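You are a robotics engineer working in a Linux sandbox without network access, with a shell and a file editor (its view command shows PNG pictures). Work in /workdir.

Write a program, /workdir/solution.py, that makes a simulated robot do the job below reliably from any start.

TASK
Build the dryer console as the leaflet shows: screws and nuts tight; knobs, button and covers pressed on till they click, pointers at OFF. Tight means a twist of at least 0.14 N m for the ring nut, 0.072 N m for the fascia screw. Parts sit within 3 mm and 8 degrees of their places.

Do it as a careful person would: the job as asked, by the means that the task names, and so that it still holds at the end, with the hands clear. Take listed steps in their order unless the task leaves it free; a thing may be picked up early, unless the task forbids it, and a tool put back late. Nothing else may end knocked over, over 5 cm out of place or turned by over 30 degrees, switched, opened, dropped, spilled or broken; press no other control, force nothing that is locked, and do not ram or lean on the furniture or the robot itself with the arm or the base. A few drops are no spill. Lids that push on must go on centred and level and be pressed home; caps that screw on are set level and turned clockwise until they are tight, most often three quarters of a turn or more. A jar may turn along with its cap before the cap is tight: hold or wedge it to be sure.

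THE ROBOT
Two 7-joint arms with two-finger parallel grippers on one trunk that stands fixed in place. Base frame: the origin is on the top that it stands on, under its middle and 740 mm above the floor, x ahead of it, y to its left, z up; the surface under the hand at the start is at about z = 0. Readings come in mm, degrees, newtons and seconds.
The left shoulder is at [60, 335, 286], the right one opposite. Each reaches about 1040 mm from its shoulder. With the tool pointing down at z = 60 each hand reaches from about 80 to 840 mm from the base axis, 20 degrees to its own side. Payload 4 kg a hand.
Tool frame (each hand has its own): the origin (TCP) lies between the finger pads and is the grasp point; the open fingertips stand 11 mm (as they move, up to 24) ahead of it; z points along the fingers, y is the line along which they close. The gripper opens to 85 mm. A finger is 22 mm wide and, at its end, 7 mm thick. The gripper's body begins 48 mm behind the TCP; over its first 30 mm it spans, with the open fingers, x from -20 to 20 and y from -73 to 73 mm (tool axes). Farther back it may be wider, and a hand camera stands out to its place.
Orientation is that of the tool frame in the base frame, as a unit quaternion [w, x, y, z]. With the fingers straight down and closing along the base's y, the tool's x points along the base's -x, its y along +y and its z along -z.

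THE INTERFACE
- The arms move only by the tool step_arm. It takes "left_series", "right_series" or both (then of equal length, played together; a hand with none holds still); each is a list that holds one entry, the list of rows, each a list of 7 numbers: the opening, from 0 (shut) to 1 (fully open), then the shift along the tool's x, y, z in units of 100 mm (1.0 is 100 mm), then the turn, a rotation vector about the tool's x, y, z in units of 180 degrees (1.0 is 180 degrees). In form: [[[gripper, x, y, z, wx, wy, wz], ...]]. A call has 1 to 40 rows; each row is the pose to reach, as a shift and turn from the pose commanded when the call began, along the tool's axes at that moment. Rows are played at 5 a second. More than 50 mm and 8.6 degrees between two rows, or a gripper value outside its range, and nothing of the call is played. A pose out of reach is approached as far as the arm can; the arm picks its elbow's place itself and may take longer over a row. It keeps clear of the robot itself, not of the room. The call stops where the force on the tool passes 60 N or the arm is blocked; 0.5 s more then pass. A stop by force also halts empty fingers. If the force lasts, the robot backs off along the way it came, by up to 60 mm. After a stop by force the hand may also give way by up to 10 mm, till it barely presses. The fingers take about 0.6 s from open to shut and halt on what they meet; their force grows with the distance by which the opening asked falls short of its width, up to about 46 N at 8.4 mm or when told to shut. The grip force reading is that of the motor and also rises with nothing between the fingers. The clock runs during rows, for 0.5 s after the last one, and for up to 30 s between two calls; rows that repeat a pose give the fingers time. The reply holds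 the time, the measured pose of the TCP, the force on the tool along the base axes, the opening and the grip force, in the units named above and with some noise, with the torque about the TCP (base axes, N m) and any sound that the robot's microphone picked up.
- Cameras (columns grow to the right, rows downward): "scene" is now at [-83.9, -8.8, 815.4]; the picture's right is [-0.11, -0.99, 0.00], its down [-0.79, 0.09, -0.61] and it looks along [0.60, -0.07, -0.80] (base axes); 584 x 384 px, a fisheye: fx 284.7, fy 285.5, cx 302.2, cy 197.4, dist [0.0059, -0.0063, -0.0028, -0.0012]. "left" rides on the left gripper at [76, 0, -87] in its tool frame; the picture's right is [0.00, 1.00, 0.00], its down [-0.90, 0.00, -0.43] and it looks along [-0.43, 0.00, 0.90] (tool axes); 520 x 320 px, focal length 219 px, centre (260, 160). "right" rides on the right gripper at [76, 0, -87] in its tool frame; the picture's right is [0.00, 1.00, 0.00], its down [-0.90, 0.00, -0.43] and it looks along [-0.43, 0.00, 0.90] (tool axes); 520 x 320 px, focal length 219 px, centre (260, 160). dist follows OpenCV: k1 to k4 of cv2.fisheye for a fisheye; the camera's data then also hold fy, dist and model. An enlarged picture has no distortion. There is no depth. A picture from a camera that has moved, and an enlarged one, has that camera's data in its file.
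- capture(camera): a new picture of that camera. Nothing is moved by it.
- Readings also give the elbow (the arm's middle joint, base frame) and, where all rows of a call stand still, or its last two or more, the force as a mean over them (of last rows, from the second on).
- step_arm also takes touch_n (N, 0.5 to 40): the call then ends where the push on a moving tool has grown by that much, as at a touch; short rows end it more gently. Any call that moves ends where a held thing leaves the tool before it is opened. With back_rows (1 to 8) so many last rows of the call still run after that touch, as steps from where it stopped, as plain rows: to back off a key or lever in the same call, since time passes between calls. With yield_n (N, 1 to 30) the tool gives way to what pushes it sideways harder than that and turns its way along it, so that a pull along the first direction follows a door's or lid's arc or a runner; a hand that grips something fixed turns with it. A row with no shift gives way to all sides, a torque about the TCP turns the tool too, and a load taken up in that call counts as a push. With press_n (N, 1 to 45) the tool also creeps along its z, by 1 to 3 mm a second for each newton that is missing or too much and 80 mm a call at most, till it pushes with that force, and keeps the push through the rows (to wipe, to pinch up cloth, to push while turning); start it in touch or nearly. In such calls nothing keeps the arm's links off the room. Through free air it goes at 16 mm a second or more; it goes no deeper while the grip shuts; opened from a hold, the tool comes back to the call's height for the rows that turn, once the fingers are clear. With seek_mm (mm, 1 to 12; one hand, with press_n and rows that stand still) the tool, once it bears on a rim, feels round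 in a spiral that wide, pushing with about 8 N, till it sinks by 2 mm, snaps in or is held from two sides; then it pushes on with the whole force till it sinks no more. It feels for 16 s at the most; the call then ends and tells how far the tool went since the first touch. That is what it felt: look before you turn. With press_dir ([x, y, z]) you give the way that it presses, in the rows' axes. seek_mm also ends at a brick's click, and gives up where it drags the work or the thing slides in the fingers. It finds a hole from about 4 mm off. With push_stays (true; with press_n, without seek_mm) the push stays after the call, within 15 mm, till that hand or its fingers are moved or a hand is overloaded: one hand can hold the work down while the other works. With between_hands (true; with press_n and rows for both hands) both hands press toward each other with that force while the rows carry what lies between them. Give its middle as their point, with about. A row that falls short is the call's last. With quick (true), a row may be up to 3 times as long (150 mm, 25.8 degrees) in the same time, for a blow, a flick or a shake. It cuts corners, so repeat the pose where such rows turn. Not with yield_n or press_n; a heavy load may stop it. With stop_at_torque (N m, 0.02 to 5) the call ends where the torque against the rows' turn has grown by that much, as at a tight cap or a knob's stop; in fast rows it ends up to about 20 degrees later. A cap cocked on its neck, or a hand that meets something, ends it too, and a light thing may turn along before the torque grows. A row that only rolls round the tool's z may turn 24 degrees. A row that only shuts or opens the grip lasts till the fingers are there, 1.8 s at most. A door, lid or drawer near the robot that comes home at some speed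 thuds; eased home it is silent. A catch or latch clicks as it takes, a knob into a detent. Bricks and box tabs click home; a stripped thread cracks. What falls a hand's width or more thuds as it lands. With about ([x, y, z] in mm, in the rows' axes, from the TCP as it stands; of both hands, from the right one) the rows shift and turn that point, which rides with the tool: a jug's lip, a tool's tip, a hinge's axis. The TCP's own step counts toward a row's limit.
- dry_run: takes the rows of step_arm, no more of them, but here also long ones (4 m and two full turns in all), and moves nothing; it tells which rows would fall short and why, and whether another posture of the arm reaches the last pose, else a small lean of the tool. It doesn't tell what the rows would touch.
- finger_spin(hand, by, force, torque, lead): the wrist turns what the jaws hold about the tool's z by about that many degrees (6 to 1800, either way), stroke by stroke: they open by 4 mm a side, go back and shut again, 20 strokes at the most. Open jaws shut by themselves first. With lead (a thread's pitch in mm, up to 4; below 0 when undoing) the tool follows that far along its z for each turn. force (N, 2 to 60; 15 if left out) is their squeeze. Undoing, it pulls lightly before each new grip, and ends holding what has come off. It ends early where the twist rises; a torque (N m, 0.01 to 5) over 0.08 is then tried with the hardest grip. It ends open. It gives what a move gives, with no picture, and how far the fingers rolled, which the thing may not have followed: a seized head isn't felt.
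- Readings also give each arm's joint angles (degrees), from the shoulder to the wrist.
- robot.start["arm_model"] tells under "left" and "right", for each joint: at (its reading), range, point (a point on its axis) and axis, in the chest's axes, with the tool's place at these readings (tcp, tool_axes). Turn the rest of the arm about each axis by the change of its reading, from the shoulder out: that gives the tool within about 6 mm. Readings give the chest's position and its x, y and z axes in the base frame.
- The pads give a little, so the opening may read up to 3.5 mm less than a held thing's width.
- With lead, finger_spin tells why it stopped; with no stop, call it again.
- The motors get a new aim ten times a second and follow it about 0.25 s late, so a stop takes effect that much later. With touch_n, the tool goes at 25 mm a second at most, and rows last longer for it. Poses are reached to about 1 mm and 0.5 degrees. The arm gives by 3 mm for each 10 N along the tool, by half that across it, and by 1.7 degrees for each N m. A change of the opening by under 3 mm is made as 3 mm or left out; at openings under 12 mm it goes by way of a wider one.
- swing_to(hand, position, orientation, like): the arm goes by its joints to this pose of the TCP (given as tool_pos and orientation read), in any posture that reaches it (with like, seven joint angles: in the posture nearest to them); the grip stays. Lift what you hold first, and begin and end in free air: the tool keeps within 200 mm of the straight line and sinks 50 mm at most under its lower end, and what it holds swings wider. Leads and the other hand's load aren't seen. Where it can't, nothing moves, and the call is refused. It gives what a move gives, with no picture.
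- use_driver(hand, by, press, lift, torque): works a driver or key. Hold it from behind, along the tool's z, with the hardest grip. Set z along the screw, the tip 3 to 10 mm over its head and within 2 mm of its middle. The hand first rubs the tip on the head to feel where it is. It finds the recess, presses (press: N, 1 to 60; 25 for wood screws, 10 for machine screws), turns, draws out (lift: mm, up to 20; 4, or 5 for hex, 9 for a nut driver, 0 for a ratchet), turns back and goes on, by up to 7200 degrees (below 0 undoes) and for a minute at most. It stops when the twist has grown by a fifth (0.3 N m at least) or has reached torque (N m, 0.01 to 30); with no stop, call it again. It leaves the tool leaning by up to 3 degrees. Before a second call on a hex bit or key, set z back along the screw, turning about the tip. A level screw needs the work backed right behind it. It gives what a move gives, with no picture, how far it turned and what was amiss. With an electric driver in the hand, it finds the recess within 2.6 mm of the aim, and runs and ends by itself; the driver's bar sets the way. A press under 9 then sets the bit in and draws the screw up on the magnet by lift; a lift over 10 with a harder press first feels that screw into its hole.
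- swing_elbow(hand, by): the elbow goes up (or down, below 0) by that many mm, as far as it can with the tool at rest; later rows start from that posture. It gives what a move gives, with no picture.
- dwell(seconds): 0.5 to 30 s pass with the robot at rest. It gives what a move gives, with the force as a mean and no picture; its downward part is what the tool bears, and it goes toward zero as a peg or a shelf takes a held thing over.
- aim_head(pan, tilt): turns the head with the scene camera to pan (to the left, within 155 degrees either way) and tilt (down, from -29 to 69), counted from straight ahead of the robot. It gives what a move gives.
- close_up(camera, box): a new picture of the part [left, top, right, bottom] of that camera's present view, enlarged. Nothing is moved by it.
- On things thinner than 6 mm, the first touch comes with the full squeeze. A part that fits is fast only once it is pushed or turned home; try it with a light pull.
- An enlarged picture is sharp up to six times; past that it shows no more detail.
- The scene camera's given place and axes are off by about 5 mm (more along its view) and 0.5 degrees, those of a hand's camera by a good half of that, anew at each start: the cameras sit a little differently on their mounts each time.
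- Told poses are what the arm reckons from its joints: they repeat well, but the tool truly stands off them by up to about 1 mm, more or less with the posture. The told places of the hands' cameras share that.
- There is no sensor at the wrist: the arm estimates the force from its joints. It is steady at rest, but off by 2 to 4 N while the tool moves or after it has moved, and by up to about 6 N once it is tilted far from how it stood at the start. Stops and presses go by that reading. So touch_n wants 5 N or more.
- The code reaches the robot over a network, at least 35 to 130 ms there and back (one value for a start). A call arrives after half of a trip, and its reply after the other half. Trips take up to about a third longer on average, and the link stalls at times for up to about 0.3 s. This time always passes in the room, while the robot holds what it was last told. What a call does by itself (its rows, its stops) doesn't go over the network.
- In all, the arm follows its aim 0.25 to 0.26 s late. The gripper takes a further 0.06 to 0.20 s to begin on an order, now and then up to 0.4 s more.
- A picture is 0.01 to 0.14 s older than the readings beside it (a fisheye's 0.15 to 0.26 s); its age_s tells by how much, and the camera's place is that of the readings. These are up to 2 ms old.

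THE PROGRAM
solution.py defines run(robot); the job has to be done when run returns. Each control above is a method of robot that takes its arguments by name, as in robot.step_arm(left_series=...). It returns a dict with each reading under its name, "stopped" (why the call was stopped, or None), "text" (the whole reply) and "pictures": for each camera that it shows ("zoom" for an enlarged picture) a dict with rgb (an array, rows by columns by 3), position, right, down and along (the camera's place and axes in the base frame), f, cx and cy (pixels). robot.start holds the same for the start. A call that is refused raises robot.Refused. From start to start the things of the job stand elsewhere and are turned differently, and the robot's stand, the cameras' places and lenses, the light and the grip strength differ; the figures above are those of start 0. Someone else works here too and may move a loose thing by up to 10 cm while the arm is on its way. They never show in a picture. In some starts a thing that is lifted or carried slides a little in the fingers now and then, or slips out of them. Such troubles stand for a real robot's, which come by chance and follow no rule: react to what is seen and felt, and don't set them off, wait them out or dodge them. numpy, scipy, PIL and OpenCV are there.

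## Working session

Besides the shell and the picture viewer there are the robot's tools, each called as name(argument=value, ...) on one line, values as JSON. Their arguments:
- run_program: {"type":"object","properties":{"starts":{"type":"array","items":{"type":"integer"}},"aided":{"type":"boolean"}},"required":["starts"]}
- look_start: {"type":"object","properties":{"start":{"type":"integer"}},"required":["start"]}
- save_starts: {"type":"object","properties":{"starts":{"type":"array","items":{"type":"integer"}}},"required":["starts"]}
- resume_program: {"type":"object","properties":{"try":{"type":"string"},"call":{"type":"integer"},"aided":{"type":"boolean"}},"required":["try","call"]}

Start 0 reads:
time: 0.0
left_tool_pos: [442.6, 123.5, 257.3]
left_orientation: [0.0, 0.0, 1.0, 0.0]
left_force: [0.0, 0.0, 0.0]
left_wrist_torque: [0.0, 0.0, 0.0]
left_grip_width: 85.1
left_finger_force: 0.1
left_joint angles: [4.5, 23.5, -34.2, 90.8, 13.8, 69.9, 138.8]
left_elbow: [224.0, 324.1, 673.0]
right_tool_pos: [449.7, -304.9, 284.2]
right_orientation: [0.0, 0.001, 1.0, 0.001]
right_force: [0.0, 0.0, 0.0]
right_wrist_torque: [0.0, 0.0, 0.0]
right_grip_width: 85.1
right_finger_force: 0.0
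right_joint angles: [-46.9, 40.9, -90.2, 94.7, 40.9, 86.5, 133.6]
right_elbow: [236.1, -536.0, 608.1]
chest position: [-0.0, -0.1, 285.8]
chest axes: [[1.0, -0.0002, 0.0], [0.0002, 1.0, 0.0], [0.0, 0.0, 1.0]]
head pan, tilt: [-6.6, 52.8]
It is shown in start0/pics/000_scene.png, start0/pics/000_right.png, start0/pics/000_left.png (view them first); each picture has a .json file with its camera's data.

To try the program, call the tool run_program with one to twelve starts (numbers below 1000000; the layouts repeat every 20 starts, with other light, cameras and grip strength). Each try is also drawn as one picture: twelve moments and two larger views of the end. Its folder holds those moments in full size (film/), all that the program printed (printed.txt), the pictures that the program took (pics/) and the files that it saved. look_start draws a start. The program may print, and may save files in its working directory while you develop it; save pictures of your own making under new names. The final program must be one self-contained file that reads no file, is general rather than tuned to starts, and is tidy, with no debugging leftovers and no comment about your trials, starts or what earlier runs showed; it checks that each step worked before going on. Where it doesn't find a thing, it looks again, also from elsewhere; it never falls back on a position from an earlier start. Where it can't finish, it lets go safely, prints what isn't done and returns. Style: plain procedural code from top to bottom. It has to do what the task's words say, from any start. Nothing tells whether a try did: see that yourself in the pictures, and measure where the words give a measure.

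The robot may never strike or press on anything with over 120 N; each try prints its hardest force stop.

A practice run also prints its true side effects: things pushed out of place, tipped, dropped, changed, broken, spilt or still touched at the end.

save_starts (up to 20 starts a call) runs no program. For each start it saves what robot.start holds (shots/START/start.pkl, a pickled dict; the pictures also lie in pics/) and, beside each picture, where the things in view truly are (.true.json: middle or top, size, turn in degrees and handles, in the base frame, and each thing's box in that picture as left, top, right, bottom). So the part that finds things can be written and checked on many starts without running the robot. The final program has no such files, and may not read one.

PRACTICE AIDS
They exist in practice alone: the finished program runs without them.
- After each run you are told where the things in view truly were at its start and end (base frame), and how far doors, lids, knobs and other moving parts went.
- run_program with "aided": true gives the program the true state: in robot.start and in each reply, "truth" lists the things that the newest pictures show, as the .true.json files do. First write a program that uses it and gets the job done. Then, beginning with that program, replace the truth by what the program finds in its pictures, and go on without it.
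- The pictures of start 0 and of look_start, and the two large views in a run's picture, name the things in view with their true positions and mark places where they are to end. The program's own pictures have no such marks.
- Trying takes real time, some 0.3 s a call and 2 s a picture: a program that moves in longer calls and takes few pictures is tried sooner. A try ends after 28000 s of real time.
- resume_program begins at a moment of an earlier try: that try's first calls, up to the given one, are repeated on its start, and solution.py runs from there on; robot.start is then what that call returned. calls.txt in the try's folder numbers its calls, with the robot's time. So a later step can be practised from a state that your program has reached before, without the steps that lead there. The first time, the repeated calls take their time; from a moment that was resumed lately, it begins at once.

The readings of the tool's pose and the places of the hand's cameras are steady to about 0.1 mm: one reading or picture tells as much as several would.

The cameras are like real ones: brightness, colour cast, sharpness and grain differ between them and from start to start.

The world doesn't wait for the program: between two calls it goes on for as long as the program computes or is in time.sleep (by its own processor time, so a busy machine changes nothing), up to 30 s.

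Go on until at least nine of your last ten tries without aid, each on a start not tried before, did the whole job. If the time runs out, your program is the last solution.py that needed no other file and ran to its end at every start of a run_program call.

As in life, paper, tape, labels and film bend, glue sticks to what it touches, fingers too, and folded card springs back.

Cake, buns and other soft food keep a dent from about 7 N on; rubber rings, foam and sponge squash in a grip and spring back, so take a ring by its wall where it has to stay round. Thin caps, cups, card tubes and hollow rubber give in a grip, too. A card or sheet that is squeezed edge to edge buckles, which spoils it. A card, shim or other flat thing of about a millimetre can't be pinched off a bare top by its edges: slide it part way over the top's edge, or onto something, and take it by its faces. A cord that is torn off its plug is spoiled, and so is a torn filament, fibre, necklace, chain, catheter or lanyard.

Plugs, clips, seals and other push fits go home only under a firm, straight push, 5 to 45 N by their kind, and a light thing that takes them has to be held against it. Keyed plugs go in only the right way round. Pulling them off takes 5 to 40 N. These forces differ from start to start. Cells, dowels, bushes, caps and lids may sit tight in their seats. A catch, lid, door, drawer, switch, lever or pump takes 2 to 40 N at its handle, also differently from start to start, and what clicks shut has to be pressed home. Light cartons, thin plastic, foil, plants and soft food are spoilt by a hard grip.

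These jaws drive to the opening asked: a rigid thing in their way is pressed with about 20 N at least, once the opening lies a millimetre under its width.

```bash
cd /workdir; ls -laR . | head -50; for f in start0/pics/*.json; do echo $f; cat $f; echo; done; nproc; free -g; python3 -c "import numpy, scipy, cv2, PIL; print(numpy.__version__, scipy.__version__, cv2.__version__, PIL.__version__)"; python3 --version
```

```text
.:
total 16
drwxr-xr-x  4 agent agent 4096 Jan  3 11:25 .
drwxr-xr-x 22 root  root  4096 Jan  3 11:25 ..
drwxr-xr-x  2 agent agent 4096 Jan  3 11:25 pics
drwxr-xr-x  3 agent agent 4096 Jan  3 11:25 start0

./pics:
total 8
drwxr-xr-x 2 agent agent 4096 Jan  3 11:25 .
drwxr-xr-x 4 agent agent 4096 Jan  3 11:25 ..

./start0:
total 12
drwxr-xr-x 3 agent agent 4096 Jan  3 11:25 .
drwxr-xr-x 4 agent agent 4096 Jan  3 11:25 ..
drwxr-xr-x 2 agent agent 4096 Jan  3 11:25 pics

./start0/pics:
total 912
drwxr-xr-x 2 agent agent   4096 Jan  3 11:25 .
drwxr-xr-x 3 agent agent   4096 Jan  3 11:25 ..
-rw-r--r-- 1 agent agent    193 Jan  1  1970 000_left.json
-rw-r--r-- 1 agent agent 271389 Jan  1  1970 000_left.png
-rw-r--r-- 1 agent agent    193 Jan  1  1970 000_right.json
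-rw-r--r-- 1 agent agent 243746 Jan  1  1970 000_right.png
-rw-r--r-- 1 agent agent    273 Jan  1  1970 000_scene.json
-rw-r--r-- 1 agent agent 392486 Jan  1  1970 000_scene.png
start0/pics/000_left.json
{"position": [365.6, 124.1, 344.2], "right": [-0.001, 1.0, -0.0006], "down": [0.9026, 0.0012, 0.4305], "along": [0.4305, -0.0001, -0.9026], "f": 218.7, "cx": 260.0, "cy": 160.0, "age_s": 0.097}
start0/pics/000_right.json
{"position": [373.1, -304.6, 370.3], "right": [0.0006, 1.0, 0.0009], "down": [0.9026, -0.0009, 0.4305], "along": [0.4305, 0.0006, -0.9026], "f": 218.7, "cx": 260.0, "cy": 160.0, "age_s": 0.113}
start0/pics/000_scene.json
{"position": [-83.9, -8.8, 815.4], "right": [-0.1148, -0.9934, 0.0], "down": [-0.7909, 0.0914, -0.6051], "along": [0.6011, -0.0695, -0.7961], "f": 284.7, "cx": 302.2, "cy": 197.4, "fy": 285.5, "dist": [0.0059, -0.0063, -0.0028, -0.0012], "model": "fisheye", "age_s": 0.234}
2
               total        used        free      shared  buff/cache   available
Mem:               3           0           3           0           0           3
Swap:              0           0           0
2.3.5 1.16.1 4.12.0 12.3.0
Python 3.13.15
```

View /workdir/start0/pics/000_scene.png

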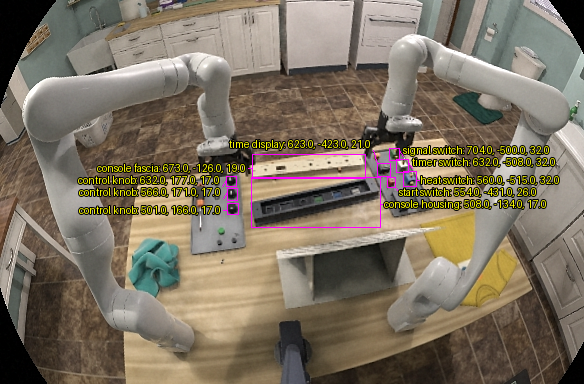

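View /workdir/start0/pics/000_right.png

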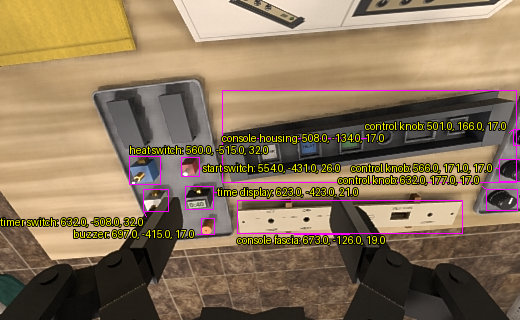

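View /workdir/start0/pics/000_left.png

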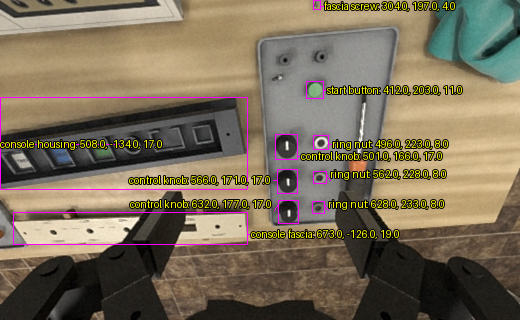

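save_starts(starts=[0,1,2,3,4,5,6,7,8,9,10,11,12,13,14,15,16,17,18,19])

```text
shots/0: start.pkl, pics/000_scene.true.json, pics/000_right.true.json, pics/000_left.true.json
shots/1: start.pkl, pics/000_scene.true.json, pics/000_right.true.json, pics/000_left.true.json
shots/2: start.pkl, pics/000_scene.true.json, pics/000_right.true.json, pics/000_left.true.json
shots/3: start.pkl, pics/000_scene.true.json, pics/000_right.true.json, pics/000_left.true.json
shots/4: start.pkl, pics/000_scene.true.json, pics/000_right.true.json, pics/000_left.true.json
shots/5: start.pkl, pics/000_scene.true.json, pics/000_right.true.json, pics/000_left.true.json
shots/6: start.pkl, pics/000_scene.true.json, pics/000_right.true.json, pics/000_left.true.json
shots/7: start.pkl, pics/000_scene.true.json, pics/000_right.true.json, pics/000_left.true.json
shots/8: start.pkl, pics/000_scene.true.json, pics/000_right.true.json, pics/000_left.true.json
shots/9: start.pkl, pics/000_scene.true.json, pics/000_right.true.json, pics/000_left.true.json
shots/10: start.pkl, pics/000_scene.true.json, pics/000_right.true.json, pics/000_left.true.json
shots/11: start.pkl, pics/000_scene.true.json, pics/000_right.true.json, pics/000_left.true.json
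shots/12: start.pkl, pics/000_scene.true.json, pics/000_right.true.json, pics/000_left.true.json
shots/13: start.pkl, pics/000_scene.true.json, pics/000_right.true.json, pics/000_left.true.json
shots/14: start.pkl, pics/000_scene.true.json, pics/000_right.true.json, pics/000_left.true.json
shots/15: start.pkl, pics/000_scene.true.json, pics/000_right.true.json, pics/000_left.true.json
shots/16: start.pkl, pics/000_scene.true.json, pics/000_right.true.json, pics/000_left.true.json
shots/17: start.pkl, pics/000_scene.true.json, pics/000_right.true.json, pics/000_left.true.json
shots/18: start.pkl, pics/000_scene.true.json, pics/000_right.true.json, pics/000_left.true.json
shots/19: start.pkl, pics/000_scene.true.json, pics/000_right.true.json, pics/000_left.true.json
```

```bash
cd /workdir; ls shots/0 shots/0/pics; for f in shots/0/pics/*.true.json; do echo $f; cat $f; echo; done; python3 -c "
import pickle
s=pickle.load(open('shots/0/start.pkl','rb'))
for k,v in s.items():
    if k=='pictures':
        for c,p in v.items(): print(c,{a:(b.shape if hasattr(b,'shape') else b) for a,b in p.items()})
    else: print(k,repr(v))
"
```

```text
shots/0:
pics
start.pkl

shots/0/pics:
000_left.json
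000_left.png
000_left.true.json
000_right.json
000_right.png
000_right.true.json
000_scene.json
000_scene.png
000_scene.true.json
shots/0/pics/000_left.true.json
{"time_s": 0.0, "things": [{"name": "console housing", "centre": [508.0, -134.0, 17.0], "size": [460.0, 96.0, 33.0], "yaw": 99.0, "tilt": 0, "foot_top_z": [0.0, 33.0], "box": [0, 97, 247, 189]}, {"name": "timer switch", "centre": [632.0, -508.0, 32.0], "size": [34.0, 40.0, 56.0], "yaw": 96.0, "tilt": 0, "foot_top_z": [4.0, 60.0]}, {"name": "heat switch", "centre": [560.0, -515.0, 32.0], "size": [34.0, 40.0, 56.0], "yaw": 96.0, "tilt": 0, "foot_top_z": [4.0, 60.0]}, {"name": "signal switch", "centre": [704.0, -500.0, 32.0], "size": [34.0, 40.0, 56.0], "yaw": 96.0, "tilt": 0, "foot_top_z": [4.0, 60.0]}, {"name": "buzzer", "centre": [697.0, -415.0, 17.0], "size": [22.0, 22.0, 26.0], "yaw": 96.0, "tilt": 0, "foot_top_z": [4.0, 30.0]}, {"name": "time display", "centre": [623.0, -423.0, 21.0], "size": [44.0, 34.0, 33.0], "yaw": 96.0, "tilt": 0, "foot_top_z": [4.0, 37.0]}, {"name": "start switch", "centre": [554.0, -431.0, 26.0], "size": [22.0, 22.0, 43.0], "yaw": 96.0, "tilt": 0, "foot_top_z": [4.0, 47.0]}, {"name": "console fascia", "centre": [673.0, -126.0, 19.0], "size": [444.0, 58.0, 5.0], "yaw": 93.0, "tilt": 0, "foot_top_z": [16.0, 21.0], "box": [13, 212, 247, 244]}, {"name": "ring nut", "centre": [628.0, 233.0, 8.0], "size": [22.0, 21.0, 8.0], "yaw": 95.0, "tilt": 0, "foot_top_z": [4.0, 12.0], "box": [312, 201, 324, 213]}, {"name": "control knob", "centre": [632.0, 177.0, 17.0], "size": [36.0, 34.0, 26.0], "yaw": 95.0, "tilt": 0, "foot_top_z": [4.0, 30.0], "box": [278, 200, 298, 223]}, {"name": "ring nut", "centre": [562.0, 228.0, 8.0], "size": [22.0, 21.0, 8.0], "yaw": 95.0, "tilt": 0, "foot_top_z": [4.0, 12.0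], "box": [313, 171, 326, 183]}, {"name": "control knob", "centre": [566.0, 171.0, 17.0], "size": [36.0, 34.0, 26.0], "yaw": 95.0, "tilt": 0, "foot_top_z": [4.0, 30.0], "box": [277, 169, 297, 193]}, {"name": "ring nut", "centre": [496.0, 223.0, 8.0], "size": [22.0, 21.0, 8.0], "yaw": 95.0, "tilt": 0, "foot_top_z": [4.0, 12.0], "box": [313, 135, 328, 149]}, {"name": "control knob", "centre": [501.0, 166.0, 17.0], "size": [36.0, 34.0, 26.0], "yaw": 95.0, "tilt": 0, "foot_top_z": [4.0, 30.0], "box": [275, 134, 297, 159]}, {"name": "start button", "centre": [412.0, 203.0, 11.0], "size": [22.0, 22.0, 13.0], "yaw": 38.0, "tilt": 0, "foot_top_z": [4.0, 17.0], "box": [306, 81, 323, 98]}, {"name": "fascia screw", "centre": [304.0, 197.0, 4.0], "size": [9.0, 9.0, 15.0], "yaw": -21.0, "tilt": 76, "foot_top_z": [-3.0, 10.0], "box": [313, 0, 320, 9]}]}
shots/0/pics/000_right.true.json
{"time_s": 0.0, "things": [{"name": "console housing", "centre": [508.0, -134.0, 17.0], "size": [460.0, 96.0, 33.0], "yaw": 99.0, "tilt": 0, "foot_top_z": [0.0, 33.0], "box": [222, 90, 516, 182]}, {"name": "timer switch", "centre": [632.0, -508.0, 32.0], "size": [34.0, 40.0, 56.0], "yaw": 96.0, "tilt": 0, "foot_top_z": [4.0, 60.0], "box": [143, 189, 168, 211]}, {"name": "heat switch", "centre": [560.0, -515.0, 32.0], "size": [34.0, 40.0, 56.0], "yaw": 96.0, "tilt": 0, "foot_top_z": [4.0, 60.0], "box": [129, 156, 160, 184]}, {"name": "signal switch", "centre": [704.0, -500.0, 32.0], "size": [34.0, 40.0, 56.0], "yaw": 96.0, "tilt": 0, "foot_top_z": [4.0, 60.0]}, {"name": "buzzer", "centre": [697.0, -415.0, 17.0], "size": [22.0, 22.0, 26.0], "yaw": 96.0, "tilt": 0, "foot_top_z": [4.0, 30.0], "box": [201, 218, 214, 234]}, {"name": "time display", "centre": [623.0, -423.0, 21.0], "size": [44.0, 34.0, 33.0],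 "yaw": 96.0, "tilt": 0, "foot_top_z": [4.0, 37.0], "box": [185, 186, 213, 209]}, {"name": "start switch", "centre": [554.0, -431.0, 26.0], "size": [22.0, 22.0, 43.0], "yaw": 96.0, "tilt": 0, "foot_top_z": [4.0, 47.0], "box": [181, 157, 199, 176]}, {"name": "console fascia", "centre": [673.0, -126.0, 19.0], "size": [444.0, 58.0, 5.0], "yaw": 93.0, "tilt": 0, "foot_top_z": [16.0, 21.0], "box": [237, 200, 462, 233]}, {"name": "ring nut", "centre": [628.0, 233.0, 8.0], "size": [22.0, 21.0, 8.0], "yaw": 95.0, "tilt": 0, "foot_top_z": [4.0, 12.0]}, {"name": "control knob", "centre": [632.0, 177.0, 17.0], "size": [36.0, 34.0, 26.0], "yaw": 95.0, "tilt": 0, "foot_top_z": [4.0, 30.0], "box": [486, 189, 517, 210]}, {"name": "ring nut", "centre": [562.0, 228.0, 8.0], "size": [22.0, 21.0, 8.0], "yaw": 95.0, "tilt": 0, "foot_top_z": [4.0, 12.0]}, {"name": "control knob", "centre": [566.0, 171.0, 17.0], "size": [36.0, 34.0, 26.0], "yaw": 95.0, "tilt": 0, "foot_top_z": [4.0, 30.0], "box": [499, 159, 520, 181]}, {"name": "ring nut", "centre": [496.0, 223.0, 8.0], "size": [22.0, 21.0, 8.0], "yaw": 95.0, "tilt": 0, "foot_top_z": [4.0, 12.0]}, {"name": "control knob", "centre": [501.0, 166.0, 17.0], "size": [36.0, 34.0, 26.0], "yaw": 95.0, "tilt": 0, "foot_top_z": [4.0, 30.0], "box": [513, 129, 520, 145]}, {"name": "start button", "centre": [412.0, 203.0, 11.0], "size": [22.0, 22.0, 13.0], "yaw": 38.0, "tilt": 0, "foot_top_z": [4.0, 17.0]}, {"name": "fascia screw", "centre": [304.0, 197.0, 4.0], "size": [9.0, 9.0, 15.0], "yaw": -21.0, "tilt": 76, "foot_top_z": [-3.0, 10.0]}]}
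shots/0/pics/000_scene.true.json
{"time_s": 0.0, "things": [{"name": "console housing", "centre": [508.0, -134.0, 17.0], "size": [460.0, 96.0, 33.0], "yaw": 99.0, "tilt": 0, "foot_top_z": [0.0, 33.0], "box": [251, 177, 380, 227]}, {"name": "timer switch", "centre": [632.0, -508.0, 32.0], "size": [34.0, 40.0, 56.0], "yaw": 96.0, "tilt": 0, "foot_top_z": [4.0, 60.0], "box": [396, 159, 408, 172]}, {"name": "heat switch", "centre": [560.0, -515.0, 32.0], "size": [34.0, 40.0, 56.0], "yaw": 96.0, "tilt": 0, "foot_top_z": [4.0, 60.0], "box": [403, 171, 416, 186]}, {"name": "signal switch", "centre": [704.0, -500.0, 32.0], "size": [34.0, 40.0, 56.0], "yaw": 96.0, "tilt": 0, "foot_top_z": [4.0, 60.0], "box": [389, 148, 399, 160]}, {"name": "buzzer", "centre": [697.0, -415.0, 17.0], "size": [22.0, 22.0, 26.0], "yaw": 96.0, "tilt": 0, "foot_top_z": [4.0, 30.0]}, {"name": "time display", "centre": [623.0, -423.0, 21.0], "size": [44.0, 34.0, 33.0], "yaw": 96.0, "tilt": 0, "foot_top_z": [4.0, 37.0], "box": [377, 163, 390, 176]}, {"name": "start switch", "centre": [554.0, -431.0, 26.0], "size": [22.0, 22.0, 43.0], "yaw": 96.0, "tilt": 0, "foot_top_z": [4.0, 47.0], "box": [387, 177, 395, 187]}, {"name": "console fascia", "centre": [673.0, -126.0, 19.0], "size": [444.0, 58.0, 5.0], "yaw": 93.0, "tilt": 0, "foot_top_z": [16.0, 21.0], "box": [252, 154, 365, 178]}, {"name": "ring nut", "centre": [628.0, 233.0, 8.0], "size": [22.0, 21.0, 8.0], "yaw": 95.0, "tilt": 0, "foot_top_z": [4.0, 12.0]}, {"name": "control knob", "centre": [632.0, 177.0, 17.0], "size": [36.0, 34.0, 26.0], "yaw": 95.0, "tilt": 0, "foot_top_z": [4.0, 30.0], "box": [226, 176, 236, 186]}, {"name": "ring nut", "centre": [562.0, 228.0, 8.0], "size": [22.0, 21.0, 8.0], "yaw": 95.0, "tilt": 0, "foot_top_z": [4.0, 12.0]}, {"name":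 "control knob", "centre": [566.0, 171.0, 17.0], "size": [36.0, 34.0, 26.0], "yaw": 95.0, "tilt": 0, "foot_top_z": [4.0, 30.0], "box": [227, 188, 237, 200]}, {"name": "ring nut", "centre": [496.0, 223.0, 8.0], "size": [22.0, 21.0, 8.0], "yaw": 95.0, "tilt": 0, "foot_top_z": [4.0, 12.0]}, {"name": "control knob", "centre": [501.0, 166.0, 17.0], "size": [36.0, 34.0, 26.0], "yaw": 95.0, "tilt": 0, "foot_top_z": [4.0, 30.0], "box": [227, 203, 238, 214]}, {"name": "start button", "centre": [412.0, 203.0, 11.0], "size": [22.0, 22.0, 13.0], "yaw": 38.0, "tilt": 0, "foot_top_z": [4.0, 17.0]}, {"name": "fascia screw", "centre": [304.0, 197.0, 4.0], "size": [9.0, 9.0, 15.0], "yaw": -21.0, "tilt": 76, "foot_top_z": [-3.0, 10.0]}]}
stopped None
text 'time: 0.0\nleft_tool_pos: [442.6, 123.5, 257.3]\nleft_orientation: [0.0, 0.0, 1.0, 0.0]\nleft_force: [0.0, 0.0, 0.0]\nleft_wrist_torque: [0.0, 0.0, 0.0]\nleft_grip_width: 85.1\nleft_finger_force: 0.1\nleft_joint angles: [4.5, 23.5, -34.2, 90.8, 13.8, 69.9, 138.8]\nleft_elbow: [224.0, 324.1, 673.0]\nright_tool_pos: [449.7, -304.9, 284.2]\nright_orientation: [0.0, 0.001, 1.0, 0.001]\nright_force: [0.0, 0.0, 0.0]\nright_wrist_torque: [0.0, 0.0, 0.0]\nright_grip_width: 85.1\nright_finger_force: 0.0\nright_joint angles: [-46.9, 40.9, -90.2, 94.7, 40.9, 86.5, 133.6]\nright_elbow: [236.1, -536.0, 608.1]\nchest position: [-0.0, -0.1, 285.8]\nchest axes: [[1.0, -0.0002, 0.0], [0.0002, 1.0, 0.0], [0.0, 0.0, 1.0]]\nhead pan, tilt: [-6.6, 52.8]'
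time 0.0
left_tool_pos [442.6, 123.5, 257.3]
left_orientation [0.0, 0.0, 1.0, 0.0]
left_force [0.0, 0.0, 0.0]
left_wrist_torque [0.0, 0.0, 0.0]
left_grip_width 85.1
left_finger_force 0.1
left_joint angles [4.5, 23.5, -34.2, 90.8, 13.8, 69.9, 138.8]
left_elbow [224.0, 324.1, 673.0]
right_tool_pos [449.7, -304.9, 284.2]
right_orientation [0.0, 0.001, 1.0, 0.001]
right_force [0.0, 0.0, 0.0]
right_wrist_torque [0.0, 0.0, 0.0]
right_grip_width 85.1
right_finger_force 0.0
right_joint angles [-46.9, 40.9, -90.2, 94.7, 40.9, 86.5, 133.6]
right_elbow [236.1, -536.0, 608.1]
chest position [-0.0, -0.1, 285.8]
chest axes [[1.0, -0.0002, 0.0], [0.0002, 1.0, 0.0], [0.0, 0.0, 1.0]]
head pan, tilt [-6.6, 52.8]
scene {'position': (3,), 'right': (3,), 'down': (3,), 'along': (3,), 'f': 284.7, 'cx': 302.2, 'cy': 197.4, 'fy': 285.5, 'dist': (4,), 'model': 'fisheye', 'age_s': 0.234, 'rgb': (384, 584, 3)}
right {'position': (3,), 'right': (3,), 'down': (3,), 'along': (3,), 'f': 218.7, 'cx': 260.0, 'cy': 160.0, 'age_s': 0.113, 'rgb': (320, 520, 3)}
left {'position': (3,), 'right': (3,), 'down': (3,), 'along': (3,), 'f': 218.7, 'cx': 260.0, 'cy': 160.0, 'age_s': 0.097, 'rgb': (320, 520, 3)}
arm_model {'left': {'at': [4.47, 23.47, -34.23, 90.84, 13.79, 69.92, 138.77], 'range': [[-175.0, 175.0], [-126.0, 126.0], [-175.0, 175.0], [2.0, 145.0], [-175.0, 175.0], [-117.0, 117.0], [-175.0, 175.0]], 'point': [[60.0, 330.0, -128.3], [60.4, 335.4, 0.0], [144.5, 335.2, 193.0], [224.3, 323.7, 387.4], [367.8, 189.6, 317.4], [442.5, 123.8, 281.1], [442.5, 123.6, 113.6]], 'axis': [[0.0, 0.0, -1.0], [0.0779, 0.997, 0.0], [0.3971, -0.031, 0.9173], [0.5788, 0.7841, -0.224], [0.7064, -0.6193, -0.3428], [0.6592, 0.7519, -0.0001], [0.0004, -0.0005, -1.0]], 'slides': [False, False, False, False, False, False, False],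 'tcp': [442.6, 123.5, -28.4], 'tool_axes': [[-1.0, 0.0002, -0.0004], [0.0002, 1.0, -0.0005], [0.0004, -0.0005, -1.0]]}, 'right': {'at': [-46.89, 40.86, -90.16, 94.67, 40.93, 86.51, 133.59], 'range': [[-175.0, 175.0], [-126.0, 126.0], [-175.0, 175.0], [2.0, 145.0], [-175.0, 175.0], [-117.0, 117.0], [-175.0, 175.0]], 'point': [[60.0, -330.0, -128.3], [56.1, -333.7, 0.0], [145.5, -438.5, 159.1], [236.3, -535.5, 322.4], [376.7, -381.6, 314.1], [449.7, -305.0, 307.8], [449.6, -304.7, 140.3]], 'axis': [[0.0, 0.0, 1.0], [0.73, 0.6834, 0.0], [-0.4471, 0.4776, -0.7563], [-0.5189, 0.5502, 0.6543], [-0.6898, -0.7216, 0.0598], [-0.7228, 0.691, 0.0003], [-0.0006, -0.0011, 1.0]], 'slides': [False, False, False, False, False, False, False], 'tcp': [449.7, -304.6, -1.7], 'tool_axes': [[-1.0, 0.0021, -0.0006], [0.0021, 1.0, 0.0011], [0.0006, 0.0011, -1.0]]}}
```

```bash
cd /workdir; mkdir -p tools view; cat > tools/mont.py <<'E'
import sys
from PIL import Image, ImageDraw
def mont(files,out,cols=3,scale=1.0,labels=None):
    ims=[Image.open(f).convert('RGB') if isinstance(f,str) else Image.fromarray(f) for f in files]
    ims=[i.resize((int(i.width*scale),int(i.height*scale)),Image.LANCZOS) for i in ims]
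    w=max(i.width for i in ims);h=max(i.height for i in ims)
    rows=(len(ims)+cols-1)//cols
    M=Image.new('RGB',(w*cols,h*rows))
    d=ImageDraw.Draw(M)
    for k,i in enumerate(ims):
        M.paste(i,((k%cols)*w,(k//cols)*h))
        lab=labels[k] if labels else (files[k][-32:] if isinstance(files[k],str) else str(k))
        d.text(((k%cols)*w+3,(k//cols)*h+3),lab,fill=(255,255,0))
    M.save(out)
if __name__=='__main__':
    mont(sys.argv[4:],sys.argv[1],int(sys.argv[2]),float(sys.argv[3]))
E
python3 - <<'E'
import sys,pickle,json
sys.path.insert(0,'tools')
from mont import mont
ims=[pickle.load(open(f'shots/{i}/start.pkl','rb'))['pictures']['scene']['rgb'] for i in range(20)]
mont(ims[:12],'view/a.png',3,1.0)
mont(ims[12:],'view/b.png',3,1.0)
for i in range(20):
    s=pickle.load(open(f'shots/{i}/start.pkl','rb'))
    T={}
    for c in ['scene','left','right']:
        for t in json.load(open(f'shots/{i}/pics/000_{c}.true.json'))['things']:
            T[(t['name'],tuple(t['centre']))]=t
    print(i,s['left_tool_pos'],s['right_tool_pos'],s['head pan, tilt'],s['chest position'])
    print('   ','; '.join(f"{t['name']} {[int(v) for v in t['centre']]} {int(t['yaw'])}"+(f" T{t['tilt']}" if t['tilt'] else '') for t in T.values()))
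E
```

```text
0 [442.6, 123.5, 257.3] [449.7, -304.9, 284.2] [-6.6, 52.8] [-0.0, -0.1, 285.8]
    console housing [508, -134, 17] 99; timer switch [632, -508, 32] 96; heat switch [560, -515, 32] 96; signal switch [704, -500, 32] 96; buzzer [697, -415, 17] 96; time display [623, -423, 21] 96; start switch [554, -431, 26] 96; console fascia [673, -126, 19] 93; ring nut [628, 233, 8] 95; control knob [632, 177, 17] 95; ring nut [562, 228, 8] 95; control knob [566, 171, 17] 95; ring nut [496, 223, 8] 95; control knob [501, 166, 17] 95; start button [412, 203, 11] 38; fascia screw [304, 197, 4] -21 T76
1 [376.0, 15.7, 259.6] [457.6, -377.8, 335.1] [-14.5, 43.2] [-0.2, 0.0, 285.7]
    console housing [502, -161, 17] 89; timer switch [593, -564, 32] 90; heat switch [521, -564, 32] 90; signal switch [665, -564, 32] 90; buzzer [668, -479, 17] 90; time display [593, -479, 21] 90; start switch [524, -479, 26] 90; console fascia [640, -166, 19] 80; ring nut [685, 224, 8] 91; control knob [686, 167, 17] 91; control knob [620, 166, 17] 91; ring nut [553, 222, 8] 91; control knob [554, 165, 17] 91; start button [445, 158, 11] -141; fascia screw [322, 61, 4] -164 T77; end cover [435, -561, 15] 90
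2 [543.1, 6.3, 282.2] [487.0, -501.7, 306.1] [-20.4, 42.3] [0.1, 0.0, 285.9]
    console housing [460, -232, 17] 83; timer switch [586, -636, 32] 88; heat switch [514, -634, 32] 88; signal switch [658, -638, 32] 88; buzzer [664, -553, 17] 88; time display [589, -551, 21] 88; start switch [520, -549, 26] 88; console fascia [601, -232, 19] 88; ring nut [656, 127, 8] 92; control knob [658, 70, 17] 92; ring nut [590, 124, 8] 92; control knob [592, 67, 17] 92; ring nut [524, 122, 8] 92; control knob [526, 65, 17] 92; start button [442, 99, 11] -178; end cover [428, -628, 15] 88
3 [453.4, -78.2, 304.3] [482.5, -515.3, 309.2] [-15.0, 68.8] [-0.0, -0.1, 285.6]
    console housing [455, -302, 17] 88; timer switch [580, -703, 32] 89; heat switch [508, -702, 32] 89; signal switch [652, -704, 32] 89; buzzer [656, -619, 17] 89; time display [581, -618, 21] 89; start switch [512, -617, 26] 89; console fascia [589, -308, 19] 80; ring nut [682, 68, 8] 96; control knob [688, 12, 17] 96; ring nut [616, 61, 8] 96; control knob [622, 5, 17] 96; ring nut [551, 54, 8] 96; control knob [557, -2, 17] 96; start button [456, 45, 11] -177; fascia screw [424, 76, 8] -75 T76
4 [511.9, 475.6, 265.2] [497.6, -488.3, 338.1] [-0.6, 56.6] [0.1, 0.2, 285.7]
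    console housing [470, -258, 17] 80; timer switch [590, -651, 32] 90; heat switch [518, -651, 32] 90; signal switch [662, -651, 32] 90; buzzer [664, -566, 17] 90; time display [589, -566, 21] 90; start switch [520, -566, 26] 90; console fascia [671, -253, 19] 98; ring nut [671, 91, 8] 88; control knob [669, 34, 17] 88; ring nut [605, 93, 8] 88; control knob [603, 36, 17] 88; ring nut [539, 96, 8] 88; control knob [537, 39, 17] 88; fascia screw [475, 95, 8] -60 T76; end cover [432, -648, 15] 90
5 [539.5, 62.9, 332.7] [430.8, -454.8, 250.9] [-14.3, 61.5] [0.0, 0.2, 285.8]
    console housing [530, -212, 17] 85; timer switch [563, -616, 32] 88; heat switch [492, -614, 32] 88; signal switch [635, -618, 32] 88; buzzer [641, -533, 17] 88; time display [566, -531, 21] 88; start switch [497, -529, 26] 88; console fascia [652, -243, 19] 81; ring nut [704, 146, 8] 90; control knob [704, 89, 17] 90; ring nut [638, 146, 8] 90; control knob [638, 89, 17] 90; ring nut [572, 145, 8] 90; control knob [572, 88, 17] 90; start button [488, 153, 11] 59; fascia screw [477, 83, 8] 0 T76
6 [592.8, 34.8, 248.5] [398.3, -461.7, 297.5] [-40.5, 58.9] [0.1, -0.0, 285.8]
    console housing [503, -254, 17] 92; timer switch [599, -660, 32] 91; heat switch [527, -661, 32] 91; signal switch [671, -659, 32] 91; buzzer [673, -574, 17] 91; time display [598, -575, 21] 91; start switch [529, -575, 26] 91; console fascia [660, -247, 19] 97; ring nut [636, 119, 8] 89; control knob [635, 63, 17] 89; ring nut [570, 121, 8] 89; control knob [569, 64, 17] 89; ring nut [504, 122, 8] 89; control knob [503, 65, 17] 89; start button [440, 69, 11] 89; fascia screw [415, -43, 4] -37 T77
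7 [441.3, 127.6, 324.1] [453.4, -299.9, 277.4] [-5.9, 40.5] [-0.2, -0.1, 285.7]
    console housing [466, -126, 17] 87; timer switch [596, -512, 32] 93; heat switch [524, -516, 32] 93; signal switch [668, -508, 32] 93; buzzer [666, -423, 17] 93; time display [591, -427, 21] 93; start switch [522, -431, 26] 93; console fascia [613, -123, 19] 96; ring nut [640, 249, 8] 89; control knob [639, 192, 17] 89; ring nut [574, 251, 8] 89; control knob [573, 194, 17] 89; ring nut [508, 252, 8] 89; control knob [507, 195, 17] 89; start button [434, 259, 11] 94; end cover [438, -518, 15] 93
8 [449.2, 97.4, 308.5] [417.8, -347.8, 301.1] [-20.4, 47.6] [0.0, 0.0, 285.9]
    console housing [498, -133, 17] 91; timer switch [594, -521, 32] 93; heat switch [522, -524, 32] 93; signal switch [666, -518, 32] 93; buzzer [665, -433, 17] 93; time display [590, -436, 21] 93; start switch [521, -439, 26] 93; console fascia [644, -132, 19] 92; ring nut [617, 260, 8] 95; control knob [622, 203, 17] 95; ring nut [551, 255, 8] 95; control knob [556, 198, 17] 95; ring nut [485, 249, 8] 95; control knob [490, 192, 17] 95; start button [378, 166, 11] 108; fascia screw [383, 98, 4] 50 T77
9 [376.2, -2.7, 266.9] [415.1, -451.3, 306.5] [-8.2, 53.4] [0.0, 0.2, 285.8]
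    console housing [464, -285, 17] 93; timer switch [598, -673, 32] 92; heat switch [526, -675, 32] 92; signal switch [670, -671, 32] 92; buzzer [670, -586, 17] 92; time display [595, -588, 21] 92; start switch [526, -590, 26] 92; console fascia [631, -241, 19] 96; ring nut [650, 95, 8] 92; control knob [652, 38, 17] 92; ring nut [584, 93, 8] 92; control knob [586, 36, 17] 92; ring nut [518, 91, 8] 92; control knob [520, 34, 17] 92; start button [404, 17, 11] 97; fascia screw [259, -34, 4] -76 T76
10 [443.8, 121.8, 285.1] [462.3, -364.5, 273.4] [12.6, 36.8] [-0.1, -0.1, 285.8]
    console housing [468, -112, 17] 97; timer switch [636, -495, 32] 95; heat switch [564, -502, 32] 95; signal switch [707, -488, 32] 95; buzzer [702, -403, 17] 95; time display [628, -410, 21] 95; start switch [559, -417, 26] 95; console fascia [663, -100, 19] 86; ring nut [636, 259, 8] 95; control knob [641, 202, 17] 95; ring nut [571, 253, 8] 95; control knob [575, 196, 17] 95; ring nut [505, 248, 8] 95; control knob [510, 191, 17] 95; start button [395, 227, 11] 106; end cover [478, -507, 15] 95
11 [539.1, 68.6, 313.3] [486.0, -396.4, 243.9] [-28.7, 67.3] [0.1, 0.0, 285.8]
    console housing [469, -152, 17] 97; timer switch [595, -550, 32] 92; heat switch [524, -553, 32] 92; signal switch [667, -547, 32] 92; buzzer [667, -462, 17] 92; time display [592, -465, 21] 92; start switch [523, -468, 26] 92; console fascia [615, -139, 19] 85; ring nut [646, 200, 8] 89; control knob [645, 143, 17] 89; ring nut [580, 201, 8] 89; control knob [579, 144, 17] 89; ring nut [514, 201, 8] 89; control knob [513, 144, 17] 89; start button [442, 150, 11] 3; end cover [437, -553, 15] 92
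12 [543.0, -9.3, 287.0] [421.0, -424.8, 282.9] [-10.3, 47.7] [-0.1, -0.1, 285.9]
    console housing [536, -218, 17] 100; timer switch [653, -593, 32] 96; heat switch [581, -601, 32] 96; signal switch [724, -585, 32] 96; buzzer [718, -500, 17] 96; time display [643, -509, 21] 96; start switch [575, -517, 26] 96; console fascia [671, -200, 19] 98; ring nut [656, 154, 8] 99; control knob [665, 98, 17] 99; ring nut [591, 143, 8] 99; control knob [600, 87, 17] 99; ring nut [526, 133, 8] 99; control knob [535, 76, 17] 99; start button [435, 55, 11] 147; end cover [496, -608, 15] 96
13 [543.6, 14.5, 299.9] [488.0, -535.6, 252.7] [-4.1, 52.8] [0.0, 0.1, 285.8]
    console housing [530, -250, 17] 88; timer switch [645, -651, 32] 92; heat switch [573, -653, 32] 92; signal switch [717, -649, 32] 92; buzzer [717, -564, 17] 92; time display [642, -566, 21] 92; start switch [573, -568, 26] 92; console fascia [665, -247, 19] 86; ring nut [671, 100, 8] 92; control knob [673, 43, 17] 92; ring nut [605, 98, 8] 92; control knob [607, 41, 17] 92; ring nut [539, 96, 8] 92; control knob [541, 39, 17] 92; start button [465, 109, 11] -112; end cover [487, -653, 15] 92
14 [575.2, 24.6, 249.1] [501.9, -520.5, 273.8] [-31.4, 36.4] [-0.1, 0.0, 285.9]
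    console housing [505, -261, 17] 96; timer switch [647, -658, 32] 95; heat switch [576, -664, 32] 95; signal switch [719, -651, 32] 95; buzzer [714, -566, 17] 95; time display [640, -573, 21] 95; start switch [571, -580, 26] 95; console fascia [652, -258, 19] 102; ring nut [577, 127, 8] 102; control knob [590, 72, 17] 102; ring nut [513, 113, 8] 102; control knob [525, 58, 17] 102; ring nut [448, 99, 8] 102; control knob [461, 43, 17] 102; start button [373, 8, 11] -163; end cover [490, -669, 15] 95
15 [543.4, 16.9, 313.4] [446.0, -311.2, 316.5] [-34.2, 42.1] [-0.0, 0.0, 285.9]
    console housing [474, -169, 17] 87; timer switch [609, -561, 32] 91; heat switch [537, -562, 32] 91; signal switch [681, -559, 32] 91; buzzer [682, -474, 17] 91; time display [607, -476, 21] 91; start switch [538, -477, 26] 91; console fascia [609, -188, 19] 90; ring nut [667, 179, 8] 87; control knob [664, 122, 17] 87; ring nut [601, 182, 8] 87; control knob [598, 126, 17] 87; ring nut [535, 186, 8] 87; control knob [532, 129, 17] 87; start button [413, 218, 11] 121; fascia screw [474, 181, 8] -147 T76
16 [375.6, 22.8, 352.8] [381.3, -256.1, 341.8] [-31.8, 65.4] [0.0, 0.1, 285.7]
    console housing [449, -144, 17] 87; timer switch [562, -558, 32] 87; heat switch [490, -554, 32] 87; signal switch [634, -561, 32] 87; buzzer [641, -477, 17] 87; time display [566, -473, 21] 87; start switch [497, -469, 26] 87; console fascia [635, -144, 19] 81; control knob [647, 194, 17] 157; end cover [404, -547, 15] 87; fascia screw [291, 87, 4] 172 T77; end cover [408, -463, 15] 87; dryer console leaflet [571, 45, 162] 152 T4; knob tray [550, 202, 9] 90; fascia rest [634, -144, 8] 81; switch tray [514, -510, 6] 87
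17 [542.0, 43.6, 340.6] [373.9, -267.5, 347.1] [8.2, 60.2] [0.1, 0.0, 285.7]
    console housing [471, -171, 17] 91; timer switch [592, -562, 32] 90; heat switch [520, -562, 32] 90; signal switch [664, -562, 32] 90; buzzer [667, -477, 17] 90; time display [592, -477, 21] 90; start switch [523, -477, 26] 90; console fascia [681, -169, 19] 86; ring nut [684, 189, 8] 84; control knob [678, 132, 17] 84; ring nut [618, 195, 8] 84; control knob [613, 139, 17] 84; ring nut [553, 202, 8] 84; control knob [547, 145, 17] 84; start button [483, 180, 11] 55; fascia screw [361, 202, 4] -15 T76
18 [453.8, 73.0, 353.5] [434.8, -326.2, 288.3] [2.9, 41.9] [-0.0, 0.1, 285.7]
    console housing [500, -158, 17] 87; timer switch [572, -549, 32] 89; heat switch [500, -549, 32] 89; signal switch [644, -550, 32] 89; buzzer [648, -465, 17] 89; time display [573, -464, 21] 89; start switch [504, -464, 26] 89; console fascia [648, -141, 19] 97; ring nut [656, 198, 8] 90; control knob [656, 141, 17] 90; ring nut [590, 197, 8] 90; control knob [590, 140, 17] 90; ring nut [524, 197, 8] 90; control knob [524, 140, 17] 90; start button [434, 164, 11] 19; fascia screw [383, 84, 4] 60 T77
19 [537.8, 76.2, 340.1] [465.2, -281.7, 313.5] [-11.2, 57.4] [-0.1, 0.1, 285.8]
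    console housing [473, -119, 17] 98; timer switch [656, -501, 32] 93; heat switch [584, -505, 32] 93; signal switch [728, -498, 32] 93; buzzer [727, -413, 17] 93; time display [652, -416, 21] 93; start switch [583, -420, 26] 93; console fascia [618, -75, 19] 96; ring nut [636, 270, 8] 93; control knob [639, 213, 17] 93; ring nut [570, 266, 8] 93; control knob [573, 209, 17] 93; ring nut [504, 262, 8] 93; control knob [507, 205, 17] 93; start button [444, 204, 11] 93; fascia screw [444, 245, 8] 150 T76
```

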